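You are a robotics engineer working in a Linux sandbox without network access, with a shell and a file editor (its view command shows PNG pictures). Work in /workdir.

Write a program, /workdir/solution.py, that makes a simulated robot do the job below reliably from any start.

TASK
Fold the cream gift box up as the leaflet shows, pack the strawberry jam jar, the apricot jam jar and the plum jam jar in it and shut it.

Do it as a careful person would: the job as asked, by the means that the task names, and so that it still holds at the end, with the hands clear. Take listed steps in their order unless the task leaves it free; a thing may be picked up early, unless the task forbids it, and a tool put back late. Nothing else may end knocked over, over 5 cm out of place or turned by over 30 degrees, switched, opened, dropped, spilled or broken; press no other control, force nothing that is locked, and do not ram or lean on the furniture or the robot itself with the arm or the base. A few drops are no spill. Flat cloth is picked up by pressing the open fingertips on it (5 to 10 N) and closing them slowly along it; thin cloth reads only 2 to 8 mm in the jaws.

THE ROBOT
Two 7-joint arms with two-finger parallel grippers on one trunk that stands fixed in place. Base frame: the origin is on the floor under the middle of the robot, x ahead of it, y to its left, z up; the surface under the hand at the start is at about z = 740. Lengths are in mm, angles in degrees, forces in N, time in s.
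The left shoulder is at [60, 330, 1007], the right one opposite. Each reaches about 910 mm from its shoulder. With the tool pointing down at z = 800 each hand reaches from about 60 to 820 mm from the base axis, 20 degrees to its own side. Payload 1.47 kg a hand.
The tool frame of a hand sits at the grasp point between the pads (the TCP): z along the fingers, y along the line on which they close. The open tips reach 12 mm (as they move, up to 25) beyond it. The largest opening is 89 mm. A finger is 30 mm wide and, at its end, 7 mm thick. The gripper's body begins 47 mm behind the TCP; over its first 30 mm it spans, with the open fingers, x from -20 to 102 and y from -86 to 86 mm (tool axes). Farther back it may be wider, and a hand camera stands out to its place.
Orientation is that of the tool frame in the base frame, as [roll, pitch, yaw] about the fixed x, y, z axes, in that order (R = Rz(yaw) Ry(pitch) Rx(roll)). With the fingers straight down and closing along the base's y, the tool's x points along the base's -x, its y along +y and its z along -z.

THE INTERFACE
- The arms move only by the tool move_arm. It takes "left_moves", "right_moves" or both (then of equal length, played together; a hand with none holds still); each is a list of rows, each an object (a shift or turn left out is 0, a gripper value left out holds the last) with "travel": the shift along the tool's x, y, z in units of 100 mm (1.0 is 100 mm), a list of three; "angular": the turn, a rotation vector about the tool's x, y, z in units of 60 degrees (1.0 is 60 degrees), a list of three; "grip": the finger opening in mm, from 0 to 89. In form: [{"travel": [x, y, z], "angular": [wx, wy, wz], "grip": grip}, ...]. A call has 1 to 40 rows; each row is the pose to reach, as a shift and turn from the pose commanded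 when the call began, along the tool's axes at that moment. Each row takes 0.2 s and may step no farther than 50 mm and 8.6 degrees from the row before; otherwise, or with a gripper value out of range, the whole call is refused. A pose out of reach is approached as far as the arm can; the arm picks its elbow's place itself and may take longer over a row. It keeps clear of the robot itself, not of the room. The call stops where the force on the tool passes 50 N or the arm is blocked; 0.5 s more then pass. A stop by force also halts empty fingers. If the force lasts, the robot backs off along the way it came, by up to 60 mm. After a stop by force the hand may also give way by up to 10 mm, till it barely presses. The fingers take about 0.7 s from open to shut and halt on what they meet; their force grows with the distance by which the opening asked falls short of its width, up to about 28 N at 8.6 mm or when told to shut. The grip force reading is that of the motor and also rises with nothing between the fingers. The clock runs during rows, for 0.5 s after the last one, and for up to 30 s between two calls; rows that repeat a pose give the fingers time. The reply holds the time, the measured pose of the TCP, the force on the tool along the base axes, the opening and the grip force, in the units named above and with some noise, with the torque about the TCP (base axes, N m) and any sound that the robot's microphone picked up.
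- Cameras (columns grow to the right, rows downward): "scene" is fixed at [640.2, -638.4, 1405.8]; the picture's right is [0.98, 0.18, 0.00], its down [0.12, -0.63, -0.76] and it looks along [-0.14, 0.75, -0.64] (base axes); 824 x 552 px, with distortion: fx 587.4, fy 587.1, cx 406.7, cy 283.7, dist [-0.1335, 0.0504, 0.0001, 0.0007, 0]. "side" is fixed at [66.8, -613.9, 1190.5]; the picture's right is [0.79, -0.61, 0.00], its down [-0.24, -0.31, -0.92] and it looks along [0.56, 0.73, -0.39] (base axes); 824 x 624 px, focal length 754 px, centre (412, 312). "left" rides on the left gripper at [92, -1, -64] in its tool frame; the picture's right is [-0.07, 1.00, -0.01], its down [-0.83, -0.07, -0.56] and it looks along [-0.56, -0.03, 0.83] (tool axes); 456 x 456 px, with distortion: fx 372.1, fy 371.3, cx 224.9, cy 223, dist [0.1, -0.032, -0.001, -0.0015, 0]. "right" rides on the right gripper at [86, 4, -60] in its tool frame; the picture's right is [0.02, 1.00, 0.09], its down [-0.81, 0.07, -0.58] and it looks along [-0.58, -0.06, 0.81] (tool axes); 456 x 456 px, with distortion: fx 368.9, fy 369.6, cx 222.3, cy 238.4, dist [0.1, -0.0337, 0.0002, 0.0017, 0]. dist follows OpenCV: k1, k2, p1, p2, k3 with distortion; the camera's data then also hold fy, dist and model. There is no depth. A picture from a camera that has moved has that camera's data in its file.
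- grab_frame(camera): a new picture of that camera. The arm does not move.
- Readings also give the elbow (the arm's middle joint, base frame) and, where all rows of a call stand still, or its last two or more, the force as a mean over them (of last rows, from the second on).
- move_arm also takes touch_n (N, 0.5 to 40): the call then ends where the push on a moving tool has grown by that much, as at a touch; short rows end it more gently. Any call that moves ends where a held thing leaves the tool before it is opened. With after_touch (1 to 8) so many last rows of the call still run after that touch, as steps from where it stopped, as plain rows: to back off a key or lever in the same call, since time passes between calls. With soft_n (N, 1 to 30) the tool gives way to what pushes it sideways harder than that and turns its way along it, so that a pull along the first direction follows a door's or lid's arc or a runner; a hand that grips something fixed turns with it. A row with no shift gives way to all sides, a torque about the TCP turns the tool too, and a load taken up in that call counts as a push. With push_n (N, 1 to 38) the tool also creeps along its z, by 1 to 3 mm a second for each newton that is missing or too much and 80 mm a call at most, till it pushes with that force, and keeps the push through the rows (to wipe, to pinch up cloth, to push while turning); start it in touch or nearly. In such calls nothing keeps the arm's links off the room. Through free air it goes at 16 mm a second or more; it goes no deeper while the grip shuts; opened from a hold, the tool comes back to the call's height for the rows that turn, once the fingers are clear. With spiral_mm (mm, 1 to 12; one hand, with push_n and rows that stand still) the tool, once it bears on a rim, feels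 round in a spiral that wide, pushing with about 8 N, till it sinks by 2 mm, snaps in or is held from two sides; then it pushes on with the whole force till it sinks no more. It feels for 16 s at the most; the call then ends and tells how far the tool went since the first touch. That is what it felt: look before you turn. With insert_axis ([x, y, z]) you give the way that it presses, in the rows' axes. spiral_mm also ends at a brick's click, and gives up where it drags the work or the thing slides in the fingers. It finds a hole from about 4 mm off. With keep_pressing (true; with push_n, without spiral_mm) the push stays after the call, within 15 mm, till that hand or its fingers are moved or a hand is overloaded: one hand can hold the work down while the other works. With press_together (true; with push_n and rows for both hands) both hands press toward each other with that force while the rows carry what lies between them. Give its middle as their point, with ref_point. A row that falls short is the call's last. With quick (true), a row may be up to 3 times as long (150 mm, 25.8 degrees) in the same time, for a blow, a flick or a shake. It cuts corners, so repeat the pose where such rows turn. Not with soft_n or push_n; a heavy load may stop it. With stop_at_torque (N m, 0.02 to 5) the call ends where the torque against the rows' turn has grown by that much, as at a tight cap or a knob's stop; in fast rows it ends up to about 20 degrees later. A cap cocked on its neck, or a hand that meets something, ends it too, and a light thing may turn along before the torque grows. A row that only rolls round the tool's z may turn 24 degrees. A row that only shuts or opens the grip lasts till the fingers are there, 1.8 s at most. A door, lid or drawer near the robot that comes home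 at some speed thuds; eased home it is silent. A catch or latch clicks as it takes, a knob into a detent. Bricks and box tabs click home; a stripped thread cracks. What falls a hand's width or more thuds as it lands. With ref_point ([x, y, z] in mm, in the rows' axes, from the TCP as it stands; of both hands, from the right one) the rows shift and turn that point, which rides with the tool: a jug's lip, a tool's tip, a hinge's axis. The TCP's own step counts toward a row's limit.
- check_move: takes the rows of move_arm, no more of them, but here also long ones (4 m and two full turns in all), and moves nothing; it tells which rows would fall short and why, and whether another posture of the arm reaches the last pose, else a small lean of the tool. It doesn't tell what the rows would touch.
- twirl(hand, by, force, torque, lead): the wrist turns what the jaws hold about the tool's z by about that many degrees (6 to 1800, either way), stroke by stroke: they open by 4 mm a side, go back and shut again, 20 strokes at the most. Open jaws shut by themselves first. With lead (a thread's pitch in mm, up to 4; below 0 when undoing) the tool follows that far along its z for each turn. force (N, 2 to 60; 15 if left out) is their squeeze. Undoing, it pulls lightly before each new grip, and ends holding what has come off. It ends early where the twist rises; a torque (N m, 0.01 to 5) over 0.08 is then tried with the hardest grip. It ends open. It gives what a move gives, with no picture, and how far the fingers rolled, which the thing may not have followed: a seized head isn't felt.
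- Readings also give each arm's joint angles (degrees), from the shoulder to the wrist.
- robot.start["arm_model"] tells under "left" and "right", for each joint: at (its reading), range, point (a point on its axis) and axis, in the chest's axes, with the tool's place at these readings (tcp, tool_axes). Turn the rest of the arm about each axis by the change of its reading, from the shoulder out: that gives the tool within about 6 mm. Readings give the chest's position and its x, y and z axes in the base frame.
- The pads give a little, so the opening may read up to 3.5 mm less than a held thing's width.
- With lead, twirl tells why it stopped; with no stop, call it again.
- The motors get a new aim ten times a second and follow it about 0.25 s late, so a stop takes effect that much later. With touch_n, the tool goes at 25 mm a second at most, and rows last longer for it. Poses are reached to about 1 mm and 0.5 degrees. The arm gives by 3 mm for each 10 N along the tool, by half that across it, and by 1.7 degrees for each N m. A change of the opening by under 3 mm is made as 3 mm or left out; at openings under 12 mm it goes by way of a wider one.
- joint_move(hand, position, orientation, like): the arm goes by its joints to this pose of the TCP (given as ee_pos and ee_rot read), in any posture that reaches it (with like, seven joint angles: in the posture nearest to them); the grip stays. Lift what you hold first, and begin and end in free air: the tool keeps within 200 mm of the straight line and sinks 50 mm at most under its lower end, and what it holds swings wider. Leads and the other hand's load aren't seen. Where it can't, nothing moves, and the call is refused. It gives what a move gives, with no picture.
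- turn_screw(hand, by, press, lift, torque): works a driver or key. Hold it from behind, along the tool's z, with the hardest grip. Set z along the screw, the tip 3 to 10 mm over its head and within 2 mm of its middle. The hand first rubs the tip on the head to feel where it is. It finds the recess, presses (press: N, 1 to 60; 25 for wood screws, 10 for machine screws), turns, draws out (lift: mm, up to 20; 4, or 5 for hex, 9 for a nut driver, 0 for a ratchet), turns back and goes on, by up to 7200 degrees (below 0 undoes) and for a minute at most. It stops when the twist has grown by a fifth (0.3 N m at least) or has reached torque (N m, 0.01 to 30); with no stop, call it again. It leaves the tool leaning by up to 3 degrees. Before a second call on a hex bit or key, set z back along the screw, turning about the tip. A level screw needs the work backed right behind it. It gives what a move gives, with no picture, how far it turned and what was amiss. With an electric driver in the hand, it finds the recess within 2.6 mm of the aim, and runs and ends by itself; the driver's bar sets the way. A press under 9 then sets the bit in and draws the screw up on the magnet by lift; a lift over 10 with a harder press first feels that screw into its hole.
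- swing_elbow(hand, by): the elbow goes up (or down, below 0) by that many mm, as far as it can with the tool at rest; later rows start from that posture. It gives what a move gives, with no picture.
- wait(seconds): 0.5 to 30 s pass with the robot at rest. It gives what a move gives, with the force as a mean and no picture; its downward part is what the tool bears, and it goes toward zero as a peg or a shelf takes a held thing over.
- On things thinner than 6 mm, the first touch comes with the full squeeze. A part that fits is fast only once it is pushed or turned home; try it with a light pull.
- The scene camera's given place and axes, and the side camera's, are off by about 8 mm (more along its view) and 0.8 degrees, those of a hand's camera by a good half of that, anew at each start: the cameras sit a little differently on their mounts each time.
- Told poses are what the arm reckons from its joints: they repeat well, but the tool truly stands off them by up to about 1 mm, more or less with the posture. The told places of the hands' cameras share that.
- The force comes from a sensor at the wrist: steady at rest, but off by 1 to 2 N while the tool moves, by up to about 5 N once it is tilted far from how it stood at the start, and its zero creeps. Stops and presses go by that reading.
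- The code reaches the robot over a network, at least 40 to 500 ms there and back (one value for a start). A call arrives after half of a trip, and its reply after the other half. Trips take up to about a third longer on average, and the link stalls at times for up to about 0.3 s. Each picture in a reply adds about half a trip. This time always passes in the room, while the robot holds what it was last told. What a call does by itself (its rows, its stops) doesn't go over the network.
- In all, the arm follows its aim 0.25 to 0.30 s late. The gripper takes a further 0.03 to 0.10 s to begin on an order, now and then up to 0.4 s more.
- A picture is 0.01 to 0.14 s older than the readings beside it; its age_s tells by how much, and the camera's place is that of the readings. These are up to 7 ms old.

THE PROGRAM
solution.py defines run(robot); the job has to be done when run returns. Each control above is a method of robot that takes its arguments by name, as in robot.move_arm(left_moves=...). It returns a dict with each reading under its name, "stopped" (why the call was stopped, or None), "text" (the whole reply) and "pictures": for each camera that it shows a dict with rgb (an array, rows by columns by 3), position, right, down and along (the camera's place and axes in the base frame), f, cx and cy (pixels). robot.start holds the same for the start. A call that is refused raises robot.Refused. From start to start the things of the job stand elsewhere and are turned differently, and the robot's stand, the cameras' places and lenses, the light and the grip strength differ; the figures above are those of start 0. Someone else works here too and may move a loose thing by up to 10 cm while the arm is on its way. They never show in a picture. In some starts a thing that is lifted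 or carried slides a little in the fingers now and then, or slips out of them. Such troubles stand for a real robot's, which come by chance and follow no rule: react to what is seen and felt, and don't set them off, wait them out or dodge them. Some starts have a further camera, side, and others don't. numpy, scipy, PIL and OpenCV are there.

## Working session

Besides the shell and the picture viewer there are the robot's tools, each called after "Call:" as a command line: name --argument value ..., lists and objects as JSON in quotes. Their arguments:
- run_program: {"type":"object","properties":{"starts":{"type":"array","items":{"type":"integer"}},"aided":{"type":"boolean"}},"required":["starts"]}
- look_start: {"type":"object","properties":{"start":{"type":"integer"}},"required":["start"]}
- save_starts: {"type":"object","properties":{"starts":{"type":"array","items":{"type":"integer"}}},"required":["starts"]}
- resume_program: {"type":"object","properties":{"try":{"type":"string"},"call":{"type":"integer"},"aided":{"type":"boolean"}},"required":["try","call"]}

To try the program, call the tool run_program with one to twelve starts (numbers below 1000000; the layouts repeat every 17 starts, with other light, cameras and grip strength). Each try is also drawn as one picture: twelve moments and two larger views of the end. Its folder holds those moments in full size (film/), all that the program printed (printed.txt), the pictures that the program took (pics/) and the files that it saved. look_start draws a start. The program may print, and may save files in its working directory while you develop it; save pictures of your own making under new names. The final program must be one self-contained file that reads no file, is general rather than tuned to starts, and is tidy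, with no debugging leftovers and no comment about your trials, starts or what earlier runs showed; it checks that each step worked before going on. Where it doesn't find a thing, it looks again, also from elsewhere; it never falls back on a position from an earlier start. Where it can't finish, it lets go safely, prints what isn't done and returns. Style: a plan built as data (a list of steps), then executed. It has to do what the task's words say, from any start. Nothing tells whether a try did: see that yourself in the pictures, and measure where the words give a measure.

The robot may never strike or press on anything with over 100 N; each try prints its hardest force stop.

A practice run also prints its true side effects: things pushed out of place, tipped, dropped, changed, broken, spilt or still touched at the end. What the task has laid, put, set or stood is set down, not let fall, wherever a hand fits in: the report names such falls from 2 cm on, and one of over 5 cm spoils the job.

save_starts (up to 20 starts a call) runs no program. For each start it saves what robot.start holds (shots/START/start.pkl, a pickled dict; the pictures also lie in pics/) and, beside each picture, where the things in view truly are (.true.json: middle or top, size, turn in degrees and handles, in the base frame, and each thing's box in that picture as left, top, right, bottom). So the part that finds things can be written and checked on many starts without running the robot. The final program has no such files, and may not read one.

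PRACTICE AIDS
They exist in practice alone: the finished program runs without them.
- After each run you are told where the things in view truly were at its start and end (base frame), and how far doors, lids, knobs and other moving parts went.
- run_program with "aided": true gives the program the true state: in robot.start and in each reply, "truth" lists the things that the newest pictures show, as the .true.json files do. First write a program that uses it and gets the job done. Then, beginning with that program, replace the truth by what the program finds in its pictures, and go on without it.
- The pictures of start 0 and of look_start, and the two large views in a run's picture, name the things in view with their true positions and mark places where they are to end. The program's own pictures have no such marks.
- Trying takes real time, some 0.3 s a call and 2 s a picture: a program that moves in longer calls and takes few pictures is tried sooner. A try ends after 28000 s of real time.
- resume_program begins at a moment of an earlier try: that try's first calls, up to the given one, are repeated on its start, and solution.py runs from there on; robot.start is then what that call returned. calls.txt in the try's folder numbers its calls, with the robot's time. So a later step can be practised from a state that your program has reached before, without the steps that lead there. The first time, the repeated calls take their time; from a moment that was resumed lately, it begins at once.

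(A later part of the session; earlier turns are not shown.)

```bash
cd /workdir && cat src/b_model.py src/c_vision.py
```

```text
# ---------------------------------------------------------------- the box and the jars

CARD = 3.0
HALF_DEPTH = 56.5
SIDE_HINGE = 93.3
WALL_HEIGHT = 58.0
WALL_TOP = 7.0
LID_LENGTH = 109.7
FLAP_LENGTH = 51.0
WING_HINGE = 82.0
JAR_WIDTH = 43.0
JAR_HEIGHT = 40.0
LABEL_SHARE = 0.39

Panel = namedtuple("Panel", "name parent hinge outward outline cuts")


def corner_arc(centre, radius, start, end):
    return [tuple(centre + radius * heading(a)[:2]) for a in np.linspace(start, end, 5)]


def cut_blank():
    """The flat blank's panels, each with its hinge, outline and anticlockwise cut edges."""
    def mirrored(line, sx, sy):
        return (np.array(line, float) * (sx, sy))[::sx * sy]

    def panel(name, parent, hinge, outward, cuts, sx=1, sy=1, corners=()):
        cuts = [mirrored(line, sx, sy) for line in cuts]
        points = np.vstack(cuts + [mirrored([corner], sx, sy) for corner in corners])
        outline = cv2.convexHull(points.astype(np.float32))[:, 0].astype(float)
        return Panel(name, parent, vec(hinge[0] * sx, hinge[1] * sy, CARD / 2),
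                     vec(outward[0] * sx, outward[1] * sy, 0), outline, cuts)

    slot = [(84.2, 17.8), (84.2, 41.6), (88.8, 41.6), (88.8, 17.8), (84.2, 17.8)]
    slots = [mirrored(slot, sx, sy) for sx in (1, -1) for sy in (1, -1)]
    wall = [(90, HALF_DEPTH), (90, 114.3), (-90, 114.3), (-90, HALF_DEPTH)]
    rim = [(90, 114.3), (12, 114.3)]
    flap = [(77.5, 226), *corner_arc((55.5, 254), 22, 0, 90)]
    ear = [(93, 60.2), (138.5, 60.2), (142.1, 64.5), (142.1, 96.2), (118, 110.9), (93, 112)]
    wing = [(88, 118), (98, 122), (109.5, 132), (119.4, 144), (130.8, 163), (130.8, 200.8), (85, 216.5)]
    panels = [
        panel("base", None, (0, 0), (1, 0), slots, corners=[(x, y) for x in (93, -93) for y in (56.5, -56.5)]),
        panel("front wall", "base", (0, HALF_DEPTH), (0, 1), [rim, mirrored(rim, -1, 1)], sy=-1, corners=wall),
        panel("back wall", "base", (0, HALF_DEPTH), (0, 1), [], corners=wall),
        panel("lid", "back wall", (0, 114.3), (0, 1), [], corners=[(x, y) for x in (82, -82) for y in (114.3, 224)]),
        panel("tuck flap", "lid", (0, 224), (0, 1), [[*flap, *mirrored(flap, -1, 1)]]),
    ]
    for side, sx in SIGN.items():
        outer, top = [(151.3, 57.5), (95, 57.5)], [(158.3, 53.8), (152, 53.8)]
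        inner = [[(213.8, 42), (213.8, 50.8), (158.3, 53.8)], [(213.8, 0), (213.8, 17)]]
        panels += [
            panel(f"{side} front ear", "front wall", (90, 0), (1, 0), [ear], sx, -1),
            panel(f"{side} back ear", "back wall", (90, 0), (1, 0), [ear], sx),
            panel(f"{side} outer wall", "base", (SIDE_HINGE, 0), (1, 0), [outer, mirrored(outer, 1, -1)], sx),
            panel(f"{side} wall top", f"{side} outer wall", (151.3, 0), (1, 0), [top, mirrored(top, 1, -1)], sx),
            panel(f"{side} inner wall", f"{side} wall top", (158.3, 0), (1, 0),
                  inner + [mirrored(line, 1, -1) for line in inner], sx),
            panel(f"{side} lid wing", "lid", (WING_HINGE, 0), (1, 0), [wing], sx),
        ]
    return panels


def sample_cuts(spacing=4):
    """Points along all cut edges: their panel's index, place and outward normal."""
    owners, points, normals = [], [], []
    for index, panel in enumerate(PANELS):
        for line in panel.cuts:
            for a, b in zip(line, line[1:]):
                count = max(1, round(np.linalg.norm(b - a) / spacing))
                for t in (np.arange(count) + 0.5) / count:
                    owners.append(index)
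                    points.append(vec(*(a + t * (b - a)), CARD / 2))
                    normals.append(unit(vec(b[1] - a[1], a[0] - b[0], 0)))
    return np.array(owners), np.array(points), np.array(normals)


def sample_faces():
    """Points spread over all panels: their panel's index and place."""
    samples = [(index, *(centre + size * (point - centre)), CARD / 2)
               for index, panel in enumerate(PANELS) for centre in [panel.outline.mean(axis=0)]
               for a, b in zip(panel.outline, np.roll(panel.outline, 1, axis=0)) for size in (1, 0.7, 0.35)
               for point in np.linspace(a, b, 1 + int(size * np.linalg.norm(b - a) / 10), endpoint=False)]
    return np.array(samples)[:, 0].astype(int), np.array(samples)[:, 1:]


PANELS = cut_blank()
PANEL_INDEX = {panel.name: index for index, panel in enumerate(PANELS)}
CUT_OWNER, CUT_POINT, CUT_NORMAL = sample_cuts()
FACE_OWNER, FACE_POINT = sample_faces()


class Model:
    """A thing with edges, described by named values."""

    def __init__(self, state):
        self.state = state

    def __getitem__(self, name):
        return self.state.get(name, 0.0)

    def changed(self, values):
        return type(self)({**self.state, **values})

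    @property
    def origin(self):
        return vec(self["x"], self["y"], self["z"])


class Jar(Model):
    """An upright jar: the middle of its lid ("x", "y", "z") and its "width". Its edge is the lid label's."""

    def cut_edges(self, eye):
        normals = np.array([heading(azimuth) for azimuth in range(0, 360, 10)])
        return self.origin + LABEL_SHARE * self["width"] * normals, normals, np.tile(EZ, (len(normals), 1))

    def hides(self, eye, points):
        return np.zeros(len(points), bool)

    def surface(self):
        return self.origin + [self["width"] / 2 * heading(azimuth) - drop * EZ
                              for azimuth in range(0, 360, 30) for drop in (0, 15, 30)]


class Box(Model):
    """Where the box is ("x", "y", "z", "yaw") and how far each panel is folded."""

    @property
    def axes(self):
        return rot(EZ, self["yaw"])

    def to_base(self, points):
        return self.origin + np.asarray(points, float) @ self.axes.T

    def from_base(self, points):
        return (points - self.origin) @ self.axes

    def loose_panels(self):
        """The bent panels that the rolled side walls do not hold fast."""
        rolled = [side for side in HANDS if self[f"{side} inner wall"] > 85]
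        fast = [f"{side} {part}" for side in rolled
                for part in ("outer wall", "wall top", "inner wall", "front ear", "back ear")]
        fast += ["front wall", "back wall"] * (len(rolled) == 2)
        return [name for name in PANEL_INDEX if name in self.state and name not in fast]

    def placements(self):
        """The turn and shift that take each flat panel to its place in the base frame."""
        turns, shifts = [self.axes], [self.origin]
        for panel in PANELS[1:]:
            parent = PANEL_INDEX[panel.parent]
            fold = rot(vec(panel.outward[1], -panel.outward[0], 0), self[panel.name])
            turns.append(turns[parent] @ fold)
            shifts.append(shifts[parent] + turns[parent] @ (panel.hinge - fold @ panel.hinge))
        return np.array(turns), np.array(shifts)

    def surface(self):
        turns, shifts = self.placements()
        return np.einsum("nij,nj->ni", turns[FACE_OWNER], FACE_POINT) + shifts[FACE_OWNER]

    def cut_edges(self, eye):
        """Points of the cut edges on the faces turned to the eye, their normals and those of the faces."""
        turns, shifts = self.placements()
        turns = turns[CUT_OWNER]
        points = np.einsum("nij,nj->ni", turns, CUT_POINT) + shifts[CUT_OWNER]
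        faces = turns[:, :, 2] * np.sign(np.sum(turns[:, :, 2] * (eye - points), axis=1, keepdims=True))
        return points + faces * CARD / 2, np.einsum("nij,nj->ni", turns, CUT_NORMAL), faces

    def hides(self, eye, points, margin=2):
        """Which of the points lie behind a panel, seen from the eye."""
        hidden = np.zeros(len(points), bool)
        for panel, turn, shift in zip(PANELS, *self.placements()):
            start, ends = (eye - shift) @ turn - CARD / 2 * EZ, (points - shift) @ turn - CARD / 2 * EZ
            behind = ends[:, 2] * np.sign(start[2]) < -1
            share = start[2] / np.where(behind, start[2] - ends[:, 2], 1)
            crossings = (start + share[:, None] * (ends - start))[:, :2]
            sides = unit(np.roll(panel.outline, -1, axis=0) - panel.outline) @ [[0, -1], [1, 0]]
            hidden |= behind & np.all(crossings @ sides.T - np.sum(sides * panel.outline, axis=1) < margin, axis=1)
        return hidden


# ---------------------------------------------------------------- pictures

ROBOT_FRONT = 170
TABLE_RIM = 12
TINT = np.float32([[1, 1, 0.12], [-1, 0, 0], [0, -1, 0]])
MOUNT_SPREAD = {False: vec(6, 6, 10, 0.7, 0.7, 0.7), True: vec(3, 3, 5, 0.4, 0.4, 0.4)}


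def robot_spheres(rig, camera):
    """Spheres that cover what the camera can see of the robot."""
    spheres = []
    for hand in HANDS:
        spheres += list(hand_spheres(rig.pose(hand), [] if hand == camera else HAND_BODY))
        if hand != camera:
            joints = rig.arms[hand].forward(rig.joints(hand))[2]
            links = [(joints[0] - 267 * EZ, joints[0], 70), (joints[0], joints[3], 85),
                     (joints[3], joints[4], 95), (joints[4], joints[6], 65)]
            spheres += [(*point, radius) for a, b, radius in links for point in np.linspace(a, b, 5)]
    return np.array(spheres)


class View:
    """A picture and its camera, whose mount is corrected by a shift and a turn."""

    def __init__(self, camera, picture, spheres, mount):
        self.camera, self.picture, self.spheres, self.mount = camera, picture, spheres, mount
        self.rgb = np.asarray(picture["rgb"], np.float32)
        self.told_axes = Rotation.from_matrix(
            np.column_stack([picture[key] for key in ("right", "down", "along")])).as_matrix()
        self._slopes = {}

    @property
    def eye(self):
        return self.picture["position"] + self.told_axes @ self.mount[:3]

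    def project(self, points, nudge=np.zeros(6)):
        """Pixels of points in the base frame; points out of view fall outside the picture."""
        axes = self.told_axes @ cv2.Rodrigues(np.radians(self.mount[3:] + nudge[3:]))[0]
        eye = self.eye + self.told_axes @ nudge[:3]
        x, y, z = np.moveaxis((points - eye.astype(points.dtype)) @ axes.astype(points.dtype), -1, 0)
        z = np.maximum(z, 1)
        x, y = x / z, y / z
        k1, k2, p1, p2, k3 = map(float, self.picture.get("dist", [0] * 5))
        r = np.minimum(x * x + y * y, 1.2)
        u = x * k + 2 * p1 * x * y + p2 * (r + 2 * x * x)
        v = y * k + p1 * (r + 2 * y * y) + 2 * p2 * x * y
        f = float(self.picture["f"])
        return np.stack([f * u + self.picture["cx"], float(self.picture.get("fy", f)) * v + self.picture["cy"]], -1)

    def shows(self, points):
        """Which points are in the picture and not behind the robot."""
        pixels = self.project(points)
        seen = np.all((pixels > 3) & (pixels < vec(*self.rgb.shape[1::-1]) - 4), axis=-1)
        rays = points - self.eye
        lengths = np.sum(rays * rays, axis=-1)
        for *centre, radius in self.spheres:
            centre = centre - self.eye
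            along = rays @ centre
            share = np.clip(along / lengths, 0, 1)
            seen &= centre @ centre - 2 * share * along + share * share * lengths > radius * radius
        return seen

    def slopes(self, blur):
        """The gradient of the picture's paleness; with blur, its strength is evened out first."""
        if blur not in self._slopes:
            paleness = self.rgb @ np.float32([0, 0.3, 0.7]) + 12
            slope = np.dstack(np.gradient(cv2.GaussianBlur(paleness, (0, 0), 0.7 + blur / 6))[::-1])
            slope /= cv2.GaussianBlur(paleness, (0, 0), 8)[..., None]
            if blur:
                slope = cv2.GaussianBlur(slope / (np.linalg.norm(slope, axis=2, keepdims=True) + 0.04), (0, 0), blur)
            self._slopes[blur] = slope
        return self._slopes[blur]


def sample(image, pixels):
    """The image's values at pixels, for an array of pixels of two or three dimensions."""
    grid = np.asarray(pixels, np.float32).reshape(-1, *pixels.shape[-2:])
    values = cv2.remap(image, grid, None, cv2.INTER_LINEAR)
    return values.reshape(pixels.shape[:-1] + image.shape[2:])


Outline = namedtuple("Outline", "index points pixels normals signed")


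def visible_outline(model, view, whole=False):
    """The cut edges that a view shows. Those that are signed must be darker on the outside."""
    points, normals, faces = model.cut_edges(view.eye)
    sight, tangents = unit(view.eye - points), np.cross(normals, faces)
    pixels = view.project(points)
    across = unit((view.project(points + tangents) - pixels) @ [[0, -1], [1, 0]] + 1e-9)
    lying = (points[:, 2] < model["z"] + 2 * CARD) & (faces[:, 2] > 0.9)
    signed = lying | (np.sum(normals * sight, axis=1) > 0.25)
    shown = (np.abs(np.sum(tangents * sight, axis=1)) < 0.9) & (np.sum(faces * sight, axis=1) > 0.15)
    if not whole:
        shown &= view.shows(points) & ~model.hides(view.eye, points)
    index = np.flatnonzero(shown)
    return Outline(index, points[index], pixels[index], across[index], signed[index])


def edge_response(view, outline, blur, pixels):
    slope = sample(view.slopes(blur), pixels)
    across = -(slope[..., 0] * outline.normals[:, 0] + slope[..., 1] * outline.normals[:, 1])
    along = slope[..., 0] * outline.normals[:, 1] - slope[..., 1] * outline.normals[:, 0]
    return np.where(outline.signed, across, np.abs(across)) - 0.5 * np.abs(along)


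def match_edges(view, outline, window):
    """For each point, how many pixels outward the likeliest edge lies, and how clear it is (0 to 1)."""
    offsets = np.arange(-window - 0.5, window + 0.6, 0.5)
    response = edge_response(view, outline, 0, outline.pixels + offsets[:, None, None] * outline.normals)
    response = ndimage.gaussian_filter1d(response, 1, axis=0, mode="nearest")
    before, here, after = response[:-2], response[1:-1], response[2:]
    peaks = np.where((here >= before) & (here > after), np.maximum(here, 0), 0)
    best = np.argmax(peaks / (1 + (offsets[1:-1, None] / window) ** 2), axis=0), np.arange(peaks.shape[1])
    fraction = (after - before)[best] / (2 * np.maximum((2 * here - before - after)[best], 1e-9))
    return offsets[1:-1][best[0]] + 0.5 * np.clip(fraction, -1, 1), np.clip(peaks[best] / 0.03 - 0.3, 0, 1)


def search_place(model, views, reach, turn, step):
    """The place and yaw within reach of the model's at which its outline matches best."""
    offsets = np.arange(-(reach // step), reach // step + 1) * step
    shifts = np.float32([(x, y, 0) for x in offsets for y in offsets])
    blur, best = round(0.6 * step), (-np.inf, model)
    for yaw in model["yaw"] + np.linspace(-turn, turn, 2 * round(2.4 * turn / step) + 1):
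        turned, scores = model.changed({"yaw": yaw}), np.zeros(len(shifts))
        for view in views:
            outline = visible_outline(turned, view, whole=reach > 150)
            outline = Outline(*(field[::max(1, round(step / 2.5))] for field in outline))
            if len(outline.index):
                pixels = view.project(outline.points.astype(np.float32) + shifts[:, None])
                scores += edge_response(view, outline, blur, pixels).sum(axis=1)
        if scores.max() > best[0]:
            x, y, _ = model.origin + shifts[scores.argmax()]
            best = scores.max(), turned.changed({"x": x, "y": y})
    return best[1]


def outline_support(model, view):
    """How well a view bears the outline out. Edges that are a little off or of the wrong sign count in part."""
    outline = visible_outline(model, view)
    if not len(outline.index):
        return 0
    slack = np.clip(view.picture["f"] / np.linalg.norm(outline.points - view.eye, axis=1), 1, 3)
    near = outline.pixels + np.outer((-1, 0, 1), slack)[..., None] * outline.normals
    loose = edge_response(view, outline._replace(signed=False), 1, near).max(axis=0)
    return np.sum(loose + 0.5 * edge_response(view, outline, 1, outline.pixels) - 0.3)


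def search_fold(box, views, panel, angles):
    """The box with one panel at that of the angles at which its outline matches best."""
    def score(angle):
        folded = box.changed({panel: angle})
        return sum(outline_support(folded, view) for view in views) - min(3, abs(angle - box[panel]) / 8)

    return box.changed({panel: max(angles, key=score)})


def fit(model, views, spreads, cameras=(), windows=(8, 5, 3, 2, 2)):
    """Fit the model's values named in spreads, and the mounts of the cameras, to the edges in the views."""
    names, start = list(spreads), model
    mounts = {view.camera: view.mount for view in views if view.camera in cameras}
    spread = np.concatenate([list(spreads.values())] + [MOUNT_SPREAD[camera in HANDS] for camera in mounts])
    for window in windows:
        nudged, rows = [model.changed({name: model[name] + 0.1}) for name in names], []
        for view in views:
            outline = visible_outline(model, view)
            if len(outline.index) < 5:
                continue
            moved = [view.project(other.cut_edges(view.eye)[0][outline.index]) for other in nudged]
            moved += [view.project(outline.points, nudge * (camera == view.camera))
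                      for camera in mounts for nudge in 0.1 * np.eye(6)]
            slopes = 10 * np.sum((np.array(moved) - outline.pixels) * outline.normals, axis=2)
            rows.append(np.column_stack([*match_edges(view, outline, window), slopes.T]))
        if not rows:
            break
        rows = np.vstack(rows)
        drift = np.concatenate([[model[name] - start[name] for name in names], *mounts.values()])
        step = robust_step(rows[:, 2:], rows[:, 0], rows[:, 1], window / 3.5, drift, spread)
        model = model.changed({name: model[name] + change for name, change in zip(names, step)})
        for mount, change in zip(mounts.values(), step[len(names):].reshape(-1, 6)):
            mount += change
    return model


def robust_step(slopes, misses, weights, scale, drift, spread):
    """Least squares that discounts outliers and keeps each value near its start."""
    step = np.zeros(len(spread))
    for _ in range(5):
        weighted = slopes.T * weights / (1 + ((misses - slopes @ step) / scale) ** 2) / max(1, scale) ** 2
        step = np.linalg.solve(weighted @ slopes + np.diag(spread ** -2.0), weighted @ misses - drift / spread ** 2)
    return step


def agreement(model, views):
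    """How many outline points the views show, and the share of them that lie on an edge."""
    hits = [np.zeros(0)]
    for view in views:
        outline = visible_outline(model, view)
        if len(outline.index):
            offset, clarity = match_edges(view, outline, 2)
            hits.append(clarity * (np.abs(offset) < 1.5))
    hits = np.concatenate(hits)
    return len(hits), hits.sum() / max(1, len(hits))


def aim_camera(model, views, camera):
    """Turn a camera's mount until the outline falls roughly on the model's edges in its pictures."""
    views = [view for view in views if view.camera == camera]
    shifts = np.float32([(u, v) for u in range(-26, 27, 2) for v in range(-26, 27, 2)])
    scores = -0.02 * np.sum(shifts ** 2, axis=1)
    for view in views:
        outline = visible_outline(model, view)
        if len(outline.index):
            scores += edge_response(view, outline, 3, outline.pixels + shifts[:, None]).sum(axis=1)
    u, v = np.degrees(shifts[scores.argmax()] / views[0].picture["f"])
    views[0].mount[3:5] += v, -u


def level_grid(centre, reach, cell):
    offsets = np.arange(-reach, reach, cell) + cell / 2
    return np.float32(centre + np.stack(np.meshgrid(offsets, offsets, [0], indexing="ij"), -1)[:, :, 0])


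def top_view(view, grid, box=None):
    """The picture laid on a level grid of points, and where it shows them."""
    points = grid[2::4, 2::4]
    shown = view.shows(points)
    if box:
        shown &= ~box.hides(view.eye, points.reshape(-1, 3)).reshape(shown.shape)
    return sample(view.rgb, view.project(grid)), cv2.resize(np.float32(shown), grid.shape[:2]) > 0.9


def ring_score(image, radius):
    """From -1 to 1: how evenly the image falls off outward on a circle about each pixel."""
    slopes = np.array(np.gradient(cv2.GaussianBlur(image, (0, 0), 0.7)))
    slopes /= np.linalg.norm(slopes, axis=0) + 0.04
    offsets = np.mgrid[-12:13, -12:13]
    distance = np.linalg.norm(offsets, axis=0) + 1e-6
    ring = np.exp(-(distance - radius) ** 2)
    return -sum(cv2.filter2D(slope, -1, offset * ring / distance / ring.sum()) for slope, offset in zip(slopes, offsets))


def find_jars(views, box, like, reach):
    """Up to three jars like the given one and within reach of it: white lid labels with a coloured dot."""
    cell = 2
    grid = level_grid(like.origin, reach, cell)
    total, weight = np.zeros(grid.shape[:2]), np.full(grid.shape[:2], min(0.15, 0.03 * len(views)))
    for view in views:
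        rgb, shown = top_view(view, grid, box)
        whiteness = np.log(rgb[..., 2] + 15) - 0.5 * np.log(rgb[..., 0] + 15)
        radius = LABEL_SHARE * like["width"] / cell
        label = np.max([ring_score(whiteness, size * radius) for size in (0.88, 0.95, 1.02)], axis=0)
        dot = ndimage.maximum_filter(-ring_score(whiteness, 0.145 * like["width"] / cell), 7)
        trust = ndimage.minimum_filter(shown, 11) * (1 if view.camera in HANDS else 0.4)
        total += trust * np.minimum(label, dot + 0.15)
        weight += trust
    scores, jars = total / weight, []
    while len(jars) < 3 and scores.max() > 0.45:
        x, y, _ = centre = grid.reshape(-1, 3)[scores.argmax()]
        jars.append(like.changed({"x": float(x), "y": float(y)}))
        scores[np.linalg.norm(grid - centre, axis=2) < 35] = 0
    return jars


class Table:
    """The bare part of the table's top, found by its colour beside the flat blank, and its front edge."""

    CELL, REACH = 5, 800

    def __init__(self, views, box, jars):
        self.grid = grid = level_grid(box.origin, self.REACH, self.CELL)
        covered = box.hides(box.origin + 1e5 * EZ, grid.reshape(-1, 3), margin=8).reshape(grid.shape[:2])
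        beside = ndimage.binary_dilation(covered, iterations=6) & ~covered
        wood = self._like_colour(views, beside) & ~covered
        for jar in jars:
            covered |= np.linalg.norm((grid - jar.origin)[..., :2], axis=2) < 45
        wood = ndimage.binary_opening(wood, iterations=2)
        parts, _ = ndimage.label(ndimage.binary_closing(wood | covered, iterations=1))
        bare = ndimage.binary_fill_holes(parts == parts[len(grid) // 2, len(grid) // 2])
        self.normal, self.edge = self._front_edge(grid[bare & wood])
        free = (bare | (self.depth(grid) < 25)) & (grid[..., 0] > ROBOT_FRONT)
        self.room = self.CELL * ndimage.distance_transform_edt(ndimage.binary_closing(free, iterations=6))

    def _like_colour(self, views, reference):
        votes = np.zeros(reference.shape)
        for camera in {view.camera for view in views}:
            tops = [top_view(view, self.grid) for view in views if view.camera == camera]
            tints = [np.log(cv2.GaussianBlur(rgb, (0, 0), 0.7) + 5) @ TINT for rgb, _ in tops]
            samples = np.vstack([tint[shown & reference] for tint, (_, shown) in zip(tints, tops)])
            if len(samples) > 100:
                for tint, (_, shown) in zip(tints, tops):
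                    alike = np.linalg.norm(tint - np.median(samples, axis=0), axis=2) < 0.17
                    votes += shown * (alike - 0.45)
        return votes > 0

    @staticmethod
    def _front_edge(cells):
        """The line that faces the robot and at which the cells begin most abruptly."""
        lines = []
        for azimuth in range(-70, 71):
            before = np.cumsum(np.histogram(cells @ heading(azimuth), 1000, (0, 1000))[0])
            rise = before[40:] - 3 * before[20:-20] + 2 * before[:-40]
            lines.append((rise.max(), azimuth, rise.argmax() + 20))
        _, azimuth, distance = max(lines)
        return heading(azimuth), distance - TABLE_RIM

    def depth(self, points):
        """How far points lie behind the front edge."""
        return points @ self.normal - self.edge

    def clearance(self, points):
        """How far points lie from anything that stands on or by the table."""
        cells = np.round((points - self.grid[0, 0])[..., :2] / self.CELL).astype(int).clip(0, len(self.grid) - 1)
        return self.room[cells[..., 0], cells[..., 1]]
```

```bash
cd /workdir && cat src/d_job.py src/e_prepare.py src/f_jars.py
```

```text
# ---------------------------------------------------------------- what is known, and the hands at the box

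Tip = namedtuple("Tip", "point axes opening spot", defaults=(0, (0, 0, 0)))
Tip.__doc__ = "A hand in the box frame. The spot, in tool axes from the middle of the fingertips, is at the point."

MIRROR_X, MIRROR_Y = np.diag([-1.0, 1, 1]), np.diag([1.0, -1, 1])
FROM_FRONT, FROM_SIDE, FROM_MIDDLE = down(-90), down(0), down(180)
EASY_REACH = 670
BERTH = 18


class Job:
    """The robot and all that it has found out."""

    def __init__(self, robot):
        self.robot, self.rig = robot, Rig(robot, robot.start)
        self.mounts = {camera: np.zeros(6) for camera in robot.start["pictures"]}
        self.box = self.table = self.work_place = self.carry = None
        self.jars, self.packed, self.presses, self.rolled = [], [], {}, set()

    def travel(self, goals, load=None):
        """Take the hands to their goals, over or round the box and the jars. One of these may be the load."""
        things = cKDTree(np.vstack([thing.surface() for thing in (self.box, *self.jars, *self.packed) if thing is not load]))
        body = HAND_BODY + ([(0, 0, 26, 28)] if load else [])

        def cost(hand, path):
            poses = [row[hand] for row in self.rig.interpolate({hand: [self.rig.aim[hand]] + path}, 15, 12)]
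            spheres = np.array([hand_spheres(pose, body) for pose in poses])
            centres, radii = (spheres[1:, :, :3] + spheres[:-1, :, :3]) / 2, spheres[0, :, 3]
            crowding = (np.maximum(BERTH + radii - things.query(centres, distance_upper_bound=80)[0], 0) ** 2
                        + 0.1 * np.maximum(radii - self.table.clearance(centres), 0) ** 2)
            return np.sum(np.max((crowding + 3) * np.linalg.norm(np.diff(spheres, axis=0), axis=2), axis=1))

        def detour(hand, path):
            options = [self._bent_path(hand, path, height, aside)
                       for height in (0, 100, 140, 190, 270) for aside in (-500, 210, 250, 290)]
            return min([path] + [option for option in options if option], key=lambda option: cost(hand, option))

        self.rig.travel(goals, load is None, detour)

    def _bent_path(self, hand, path, height, aside):
        """The path with its middle part at least that high and that far to the hand's side of the box."""
        start, goal, side = self.rig.aim[hand], path[-1], vec(SIGN[hand], 1, 1)
        a, b = (self.box.to_base(side * np.maximum(side * self.box.from_base(end.position), (aside, -np.inf, height)))
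                for end in (start, goal))
        if np.allclose([a, b], [start.position, goal.position], atol=5):
            return None
        middle = [pose._replace(position=point) for pose, point in zip([start] + path, np.linspace(a, b, len(path) + 1))]
        return middle[:1] + middle + middle[-1:] + [goal]

    def view(self, camera, picture):
        return View(camera, picture, robot_spheres(self.rig, camera), self.mounts[camera])

    def look(self, cameras=None):
        self.rig.settle()
        return [self.view(camera, self.robot.grab_frame(camera=camera)["pictures"][camera])
                for camera in cameras or self.mounts]

    def locate(self, views, expected=None, unsure=(), search=0):
        """Find the box anew. The expected folds have just been made; the unsure ones are searched widely."""
        expected = expected or {}
        spreads = {"x": 4, "y": 4, "yaw": 1.5}
        guess = self.box.changed(expected)
        spreads.update({panel: 6 if panel in expected else 2 for panel in [*guess.loose_panels(), *unsure]})

        def refined(box):
            box = fit(box, views, spreads, windows=(8, 5))
            for panel in unsure:
                ends = self.box[panel], expected[panel]
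                box = search_fold(box.changed({panel: expected[panel]}), views, panel,
                                  np.arange(min(ends) - 10, max(ends) + 25, 2))
            return fit(box, views, spreads, windows=(5, 3, 2, 2))

        box = refined(search_place(guess, views, search, search / 3, 5) if search else guess)
        if agreement(box, views)[1] < 0.55:
            moved = search_place(search_place(guess, views, 120, 30, 8), views, 9, 4, 3)
            box = max(box, refined(moved), key=lambda option: agreement(option, views)[1])
        self.box = box

    def find_jar_again(self, jar, views):
        """The jar where it stands now, or None."""
        others = [other.origin for other in self.jars + self.packed if other is not jar]
        found = [seen for seen in find_jars(views, self.box, jar, 160)
                 if all(np.linalg.norm(seen.origin - other) > 20 for other in others)]
        if not found:
            return None
        nearest = min(found, key=lambda seen: np.linalg.norm(seen.origin - jar.origin))
        return fit(nearest, views, {"x": 5, "y": 5, "z": 1, "width": 1}, windows=(8, 5, 3, 2))


class Hands:
    """One hand, or both as mirror images, driven in the box frame."""

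    def __init__(self, job, *names):
        self.job, self.rig, self.names, self.name = job, job.rig, names, names[0]

    @property
    def box(self):
        return self.job.box

    def pose(self, name, tip):
        point, axes, opening, spot = Tip(*tip)
        if name == LEFT:
            point, axes, spot = MIRROR_X @ point, MIRROR_X @ axes @ MIRROR_Y, MIRROR_Y @ spot
        axes = self.box.axes @ axes
        return Pose(self.box.to_base(point) - axes @ (spot + finger_reach(opening) * EZ), axes, opening)

    def tip(self, spot=(0, 0, 0)):
        """Where the spot of the fingertips is measured to be."""
        position, axes, opening = self.rig.pose(self.name)
        offset = vec(*spot) * (1, SIGN[self.name], 1) + finger_reach(opening) * EZ
        return self.box.from_base(position + axes @ offset) * (SIGN[self.name], 1, 1)

    def force(self):
        return self.rig.force(self.name) @ self.box.axes * (SIGN[self.name], 1, 1)

    def lean_needed(self, point, least, most):
        """How far the hand has to lean toward the front to reach the point with ease."""
        distance = np.linalg.norm((self.pose(self.name, (point, FROM_FRONT)).position - self.rig.arms[self.name].shoulder)[:2])
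        return np.interp(distance, (EASY_REACH - 130, EASY_REACH + 20), (least, most))

    def _move(self, paths, options):
        for name in self.names:
            self.job.presses.pop(name, None)
        stopped = self.rig.move(paths, **options)
        if stopped and "touch_n" not in options:
            raise Setback(stopped)
        return bool(stopped)

    def go(self, tips, **options):
        """Follow the tips. With touch_n, returns whether something was touched."""
        return self._move({name: [self.pose(name, tip) for tip in tips] for name in self.names}, options)

    def fly(self, *tip):
        self.job.travel({name: self.pose(name, tip) for name in self.names})

    def shift(self, by, opening=None, **options):
        paths = {}
        for name in self.names:
            aim = self.rig.aim[name]
            paths[name] = [Pose(aim.position + self.box.axes @ (vec(*by) * (SIGN[name], 1, 1)), aim.axes,
                                aim.opening if opening is None else opening)]
        return self._move(paths, options)

    def touch(self, point, axes, opening=0, spot=(0, 0, 0), otherwise=None):
        """Come down on a surface near the point's height, and return its true height."""
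        self.go([(point + 4.5 * EZ, axes, opening, spot)], rest=1)
        if self.go([(point - 6 * EZ, axes, opening, spot)], step=1.3, touch_n=2):
            return self.tip(spot)[2]
        if otherwise is None:
            raise Setback("the fingers found nothing to touch")
        self.go([((*point[:2], otherwise), axes, opening, spot)], rest=1)
        return otherwise

    def press(self, force):
        """Press down and keep on; the hand is drawn in by as much as the arm bends out."""
        aim = self.rig.aim[self.name]
        inward = 0.15 * force * unit((self.rig.arms[self.name].shoulder - aim.position) * (1, 1, 0))
        self._move({self.name: [aim._replace(position=aim.position + inward)]},
                   dict(step=0.04 * force, rest=4, push_n=force, keep_pressing=True, insert_axis=(-aim.axes[2]).tolist()))
        self.job.presses[self.name] = force

    def back_off(self):
        """Let go of what the hands pinch and draw them back."""
        poses = {name: self.rig.pose(name) for name in self.names}
        self._move({name: [pose._replace(opening=pose.opening + 10)] * 4 for name, pose in poses.items()}, {})
        self._move({name: [Pose(position + 40 * (EZ - axes[:, 2]), axes, min(opening + 10, 89))]
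                    for name, (position, axes, opening) in poses.items()}, dict(step=15))

    def stop_pressing(self, rise):
        if self.name in self.job.presses:
            self.shift((0, 0, rise), step=20, rest=1)
            self.rig.adopt_measured_pose(self.name)


# ---------------------------------------------------------------- steps: getting ready

HAND_LENGTH = 272
CRAMPED_REACH = 280
BLANK_MIDDLE = vec(0, 50, 0)
FOLLOWS = 0.8

# Each round of looking: x, y to the hand's own side, and the camera's azimuth for the right hand.
SURVEYS = [[(450, 190, 140), (470, 190, 90), (500, 200, 0)],
           [(560, 300, -70), (620, 260, 0), (600, 220, 70), (560, 220, 140)]]
# Circles (X, Y, radius) that the blank and the low parts of the hands need, and the left wrist by the wall.
ROOM = np.array([(side * x, y, radius) for side in (1, -1) for x, y, radius in (
    (0, 50, 170), (50, 250, 40), (90, 185, 60), (170, 0, 140), (265, 0, 65), (235, 110, 65), (235, -110, 65))])
WRIST_ROOM = np.array([(-350, 0, 70), (-350, 118, 70)])
# Points that must lie on the table.
FOOTING = np.array([(-184, -50, 0), (150, -50, 0), (93, -60, 0), (-93, -60, 0)])
# The farthest and nearest places of the wrists.
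WRISTS = {LEFT: np.array([(-100, 0, 260), (-60, -74, 280), (-295, 118, 216), (-277, 123, 166), (-218, 54, 380),
                         (-330, -118, 216)]),
          RIGHT: np.array([(32, 213, 352), (230, 238, 200), (295, 118, 216), (-35, 110, 470), (330, -118, 216)])}


def survey(hands):
    """Find the blank, the jars and the free table, and roughly how the cameras sit."""
    job = hands.job
    views = job.look()
    for stops in SURVEYS:
        for x, y, azimuth in stops:
            job.rig.travel({hand: Pose(vec(x, -SIGN[hand] * y, 1060), down(SIGN[hand] * azimuth), 89) for hand in HANDS})
            views += job.look(HANDS)
        views += job.look([camera for camera in job.mounts if camera not in HANDS])
        guess = Box({"x": 520, "y": -60, "z": 740, "yaw": 0})
        box = search_place(search_place(guess, views[:8], 372, 180, 12), views, 24, 6, 4)
        for camera, mount in job.mounts.items():
            mount[:] = 0
            aim_camera(box, views, camera)
        job.box = box = fit(box, views, {"x": 20, "y": 20, "z": 10, "yaw": 5}, job.mounts, (14, 10, 8, 5, 3, 2, 2, 2))
        like = Jar({"x": box["x"], "y": box["y"], "z": box["z"] + JAR_HEIGHT, "width": JAR_WIDTH})
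        job.jars = [fit(jar, views, {"x": 5, "y": 5, "z": 3, "width": 3}, windows=(4, 3, 2, 2))
                    for jar in find_jars(views, box, like, 680)]
        blank_found = agreement(box, views)[1] > 0.7
        if blank_found and len(job.jars) == 3:
            size = {name: np.median([jar[name] for jar in job.jars]) for name in ("z", "width")}
            job.jars = [jar.changed(size) for jar in job.jars]
            job.table = Table(views, box, job.jars)
            job.work_place = choose_work_place(job)
            return
    raise Setback(f"only {len(job.jars)} jars were found" if blank_found else "the blank was not found")


def excess(values):
    return np.sum(np.maximum(values, 0) ** 2, axis=-1)


def choose_work_place(job):
    """Where the blank has the table under it, room around it and both hands in reach."""
    origins = level_grid(vec(520, -60, job.box["z"]), 300, 5).reshape(-1, 1, 3)
    room, options = np.vstack([ROOM, WRIST_ROOM]), []
    for yaw in range(-150, -29, 2):
        def placed(points):
            return origins + points @ rot(EZ, yaw).T

        reach = np.hstack([np.linalg.norm(placed(WRISTS[hand]) - job.rig.arms[hand].shoulder, axis=2) for hand in HANDS])
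        cost = (excess(room[:, 2] - job.table.clearance(placed(room)))
                + 10 * excess(12 - job.table.depth(placed(FOOTING)))
                + (excess(reach - EASY_REACH) + excess(CRAMPED_REACH - reach)) / 4
                + (yaw + 90) ** 2 + 0.01 * np.sum((origins[:, 0, :2] - (450, -60)) ** 2, axis=1))
        options.append((cost.min(), yaw, *origins[cost.argmin(), 0, :2].tolist()))
    _, yaw, x, y = min(options)
    return job.box.changed({"x": x, "y": y, "yaw": yaw})


def way_to_go(start, goal):
    """The shift of the blank's middle and the turn about it that take it from start to goal."""
    return (goal.to_base(BLANK_MIDDLE) - start.to_base(BLANK_MIDDLE)) * (1, 1, 0), wrap(goal["yaw"] - start["yaw"])


def slid(blank, shift, turn):
    x, y, _ = blank.to_base(BLANK_MIDDLE) + shift - rot(EZ, blank["yaw"] + turn) @ BLANK_MIDDLE
    return blank.changed({"x": x, "y": y, "yaw": wrap(blank["yaw"] + turn)})


def room_to_spare(job, points):
    """How far points lie from the blank on its way and from the room needed for folding it."""
    shift, turn = way_to_go(job.box, job.work_place)
    swept = np.vstack([slid(job.box, shift * min(t, 1), turn * max(t - 1, 0)).to_base(CUT_POINT[::4])
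                       for t in np.linspace(0, 2, 41)])
    centres = job.work_place.to_base(ROOM)[:, :2]
    return np.minimum(cKDTree(swept[:, :2]).query(points[:, :2])[0] - 15,
                      np.min(np.linalg.norm(points[:, None, :2] - centres, axis=2) - ROOM[:, 2], axis=1))


def parking_place(job, jar, hand):
    """The best spot near the jar at which it is out of the way."""
    spots = level_grid(jar.origin, 400, 8).reshape(-1, 3)
    others = np.array([other.origin for other in job.jars if other is not jar])
    reach = np.linalg.norm((spots - job.rig.arms[hand].shoulder)[:, :2], axis=1)
    lacking = [45 - room_to_spare(job, spots), 100 - job.table.clearance(spots), 50 - job.table.depth(spots),
               85 - cKDTree(others).query(spots)[0], reach - 720, 420 - reach]
    return spots[np.argmin(excess(np.transpose(lacking)) + np.linalg.norm(spots - jar.origin, axis=1))].astype(float)


def clear_jars(hands):
    """Set aside the jars that stand in the way."""
    job = hands.job
    for _ in range(5):
        spare = room_to_spare(job, np.array([jar.origin for jar in job.jars]))
        if spare.min() > 25:
            return
        carry = take_jar(job, job.jars[spare.argmin()])
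        carry.set_aside(parking_place(job, carry.jar, carry.hand))


def slide_stroke(hands, shift, turn):
    """Slide the blank under the fingertips, which stand on its nearer side wall and feel the table's height."""
    job, box = hands.job, hands.box
    shoulder = job.rig.arms[hands.name].shoulder
    midway = slid(box, shift / 2, turn / 2)
    side = 1 if midway.from_base(shoulder)[0] > 0 else -1
    point, axes = vec(122 * side, 0, CARD), FROM_MIDDLE if side > 0 else FROM_SIDE
    hands.fly(point + 100 * EZ, axes, 85)
    level = hands.touch(point + EZ, axes, 85)
    path = [swung(point + (level - CARD - 5) * EZ, axes, BLANK_MIDDLE, EZ, t * turn) for t in np.linspace(0, 1 / FOLLOWS, 9)]
    hands.go([(place + t * shift @ box.axes, turned, 85)
              for t, (place, turned) in zip(np.linspace(0, 1 / FOLLOWS, 9), path)], step=10, turn=4, rest=1)
    hands.shift((0, 0, 100), step=25)
    job.box = slid(box, shift, turn).changed({"z": box["z"] + level - CARD})
    hands.fly((0, 40, 240), axes, 85)
    job.locate(job.look(), search=30)


def slide_blank(hands):
    """Bring the blank to the work place: first its middle, then its turn."""
    job = hands.job
    job.travel({LEFT: Pose(vec(520, 290, 1020), down(160), 89)})
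    job.locate(job.look())
    for stroke in range(14):
        shift, turn = way_to_go(job.box, job.work_place)
        distance = np.linalg.norm(shift)
        if stroke and distance < 9 and abs(turn) < 3:
            return
        most = 30 if distance < 45 else 6
        slide_stroke(hands, shift * min(1, 90 / max(distance, 1)), np.clip(turn, -most, most))
    raise Setback("the blank does not follow the hand")


def calibrate(hands):
    """See the flat blank from all sides, to learn exactly how the cameras sit."""
    job = hands.job
    views = []
    for point, azimuth, cameras in (((190, -30, 220), -130, None), ((160, 110, 200), 90, HANDS),
                                    ((150, 20, 50), 20, HANDS), ((200, 0, 170), 0, None)):
        hands.fly(point, down(azimuth), 89)
        views += job.look(cameras)
    job.box = fit(job.box, views, {"x": 5, "y": 5, "z": 0.05, "yaw": 2}, job.mounts, (10, 6, 4, 3, 2, 2))


# ---------------------------------------------------------------- steps: the jars

GRIP_DEPTH = 13
GRIP_LEAN = 20


class Carry:
    """One jar on its way from the table to another place."""

    def __init__(self, job, jar):
        self.job, self.rig, self.jar = job, job.rig, jar
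        self.hand = min(HANDS, key=lambda hand: np.linalg.norm(jar.origin - job.rig.arms[hand].shoulder))
        self.width = jar["width"]

    def pose(self, lid, azimuth, height, opening):
        """The hand at a height above its grip on a jar with its lid at that place."""
        axes = lean(down(azimuth), azimuth, GRIP_LEAN)
        return Pose(lid + (height - GRIP_DEPTH) * EZ - (finger_reach(self.width) - 3) * axes[:, 2], axes, opening)

    def best_azimuth(self, lid):
        """The side from which the fingers miss the other jars and the arm stands well."""
        job, shoulder = self.job, self.rig.arms[self.hand].shoulder
        others = np.array([jar.origin for jar in job.jars + job.packed if jar is not self.jar])
        inward = azimuth_of(shoulder - lid)

        def cost(turn):
            azimuth = inward + turn
            fingers = lid + np.outer((36, -36), heading(azimuth + 90))
            wrist = lid + HAND_LENGTH * sind(GRIP_LEAN) * heading(azimuth)
            reach = np.linalg.norm((wrist - shoulder)[:2])
            return excess(vec(4 * (48 - cKDTree(others).query(fingers)[0].min()), reach - EASY_REACH,
                              (400 - reach) / 3, 70 - job.table.clearance(wrist))) + abs(turn + 45 * SIGN[self.hand]) / 4

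        return inward + min((-SIGN[self.hand] * turn for turn in range(35, 326, 5)), key=cost)

    def go(self, poses, **options):
        return self.rig.move({self.hand: poses}, **options)

    def update(self, jar):
        self.job.jars[self.job.jars.index(self.jar)] = self.jar = jar

    def holds(self):
        return self.rig.pose(self.hand).opening > 0.75 * self.width

    def rise(self, height):
        """Go straight up until the TCP is that high over the table."""
        aim = self.rig.aim[self.hand]
        lacking = self.job.box["z"] + height - aim.position[2]
        if lacking > 1:
            self.go([aim._replace(position=aim.position + lacking * EZ)])

    def approach(self):
        """Come down over the jar, looking at each height whether it still stands there."""
        heights = [150, 40]
        for _ in range(9):
            azimuth = self.best_azimuth(self.jar.origin)
            self.job.travel({self.hand: self.pose(self.jar.origin, azimuth, heights[0], self.width + 20)})
            seen = self.job.find_jar_again(self.jar, self.job.look([self.hand] if heights[0] < 200 else None))
            if seen is None:
                heights = [260, 150, 40] if heights[0] >= 150 else [150, 40]
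                continue
            moved = np.linalg.norm(seen.origin - self.jar.origin)
            self.update(seen)
            heights = heights[1:] if moved < 12 else [150, 40]
            if not heights:
                return azimuth
        raise Setback("a jar is no longer to be seen")

    def pick(self):
        azimuth, lid = self.approach(), self.jar.origin
        self.go([self.pose(lid, azimuth, 27, self.width + 20)])
        blocked = self.go([self.pose(lid, azimuth, 0, self.width + 20)], step=5, touch_n=6)
        if not blocked:
            self.go([self.pose(lid, azimuth, 0, 0)])
        if blocked or not self.holds():
            raise Setback("the fingers missed the jar")
        self.width = self.rig.pose(self.hand).opening + 1.3
        self.go([self.pose(lid, azimuth, height, 0) for height in (8, 20)], step=20)
        self.check_hold()

    def check_hold(self):
        if not self.holds():
            x, y, _ = self.rig.pose(self.hand).position
            self.update(self.jar.changed({"x": x, "y": y}))
            self.job.carry = None
            raise Setback("the jar slipped out of the fingers")

    def set_down(self, lid, azimuth):
        self.check_hold()
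        self.go([self.pose(lid, azimuth, 12, 0)], step=20, rest=1)
        self.go([self.pose(lid, azimuth, -6, 0)], step=2, touch_n=2)
        self.go([self.rig.aim[self.hand]._replace(opening=self.width + 6)], rest=1)
        self.go([self.pose(lid, azimuth, 30, self.width + 6)], step=15)
        self.update(self.jar.changed(dict(zip("xyz", lid))))
        self.job.carry = None

    def set_aside(self, lid):
        azimuth = self.best_azimuth(lid)
        self.job.travel({self.hand: self.pose(lid, azimuth, 20, 0)}, self.jar)
        self.set_down(lid, azimuth)
        self.rise(220)

    def set_in_box(self, spot):
        job = self.job
        gate = job.box.to_base((210 * SIGN[self.hand], -15, JAR_HEIGHT))
        job.travel({self.hand: self.pose(gate, job.box["yaw"] - 90, 20, 0)}, self.jar)
        job.locate(job.look())
        self.check_hold()
        lid, azimuth = job.box.to_base((*spot, self.jar["z"] - job.box["z"] + CARD)), job.box["yaw"] - 90
        before = lid - 15 * job.box.axes[:, 1]
        self.go([self.pose(gate, azimuth, 75, 0), self.pose(before, azimuth, 75, 0), self.pose(lid, azimuth, 50, 0)],
                step=30)
        self.set_down(lid, azimuth)
        job.jars.remove(self.jar)
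        job.packed.append(self.jar)
        self.go([self.pose(before, azimuth, 80, self.width + 6), self.pose(gate, azimuth, 100, self.width + 6)])


def take_jar(job, jar):
    """Pick the jar up, unless one is still in the hand."""
    if not job.carry:
        carry = Carry(job, jar)
        carry.pick()
        job.carry = carry
    return job.carry


def pack_jar(hands, spot):
    job = hands.job
    take_jar(job, min(job.jars, key=lambda jar: np.linalg.norm(jar.origin - job.box.origin))).set_in_box(spot)
```

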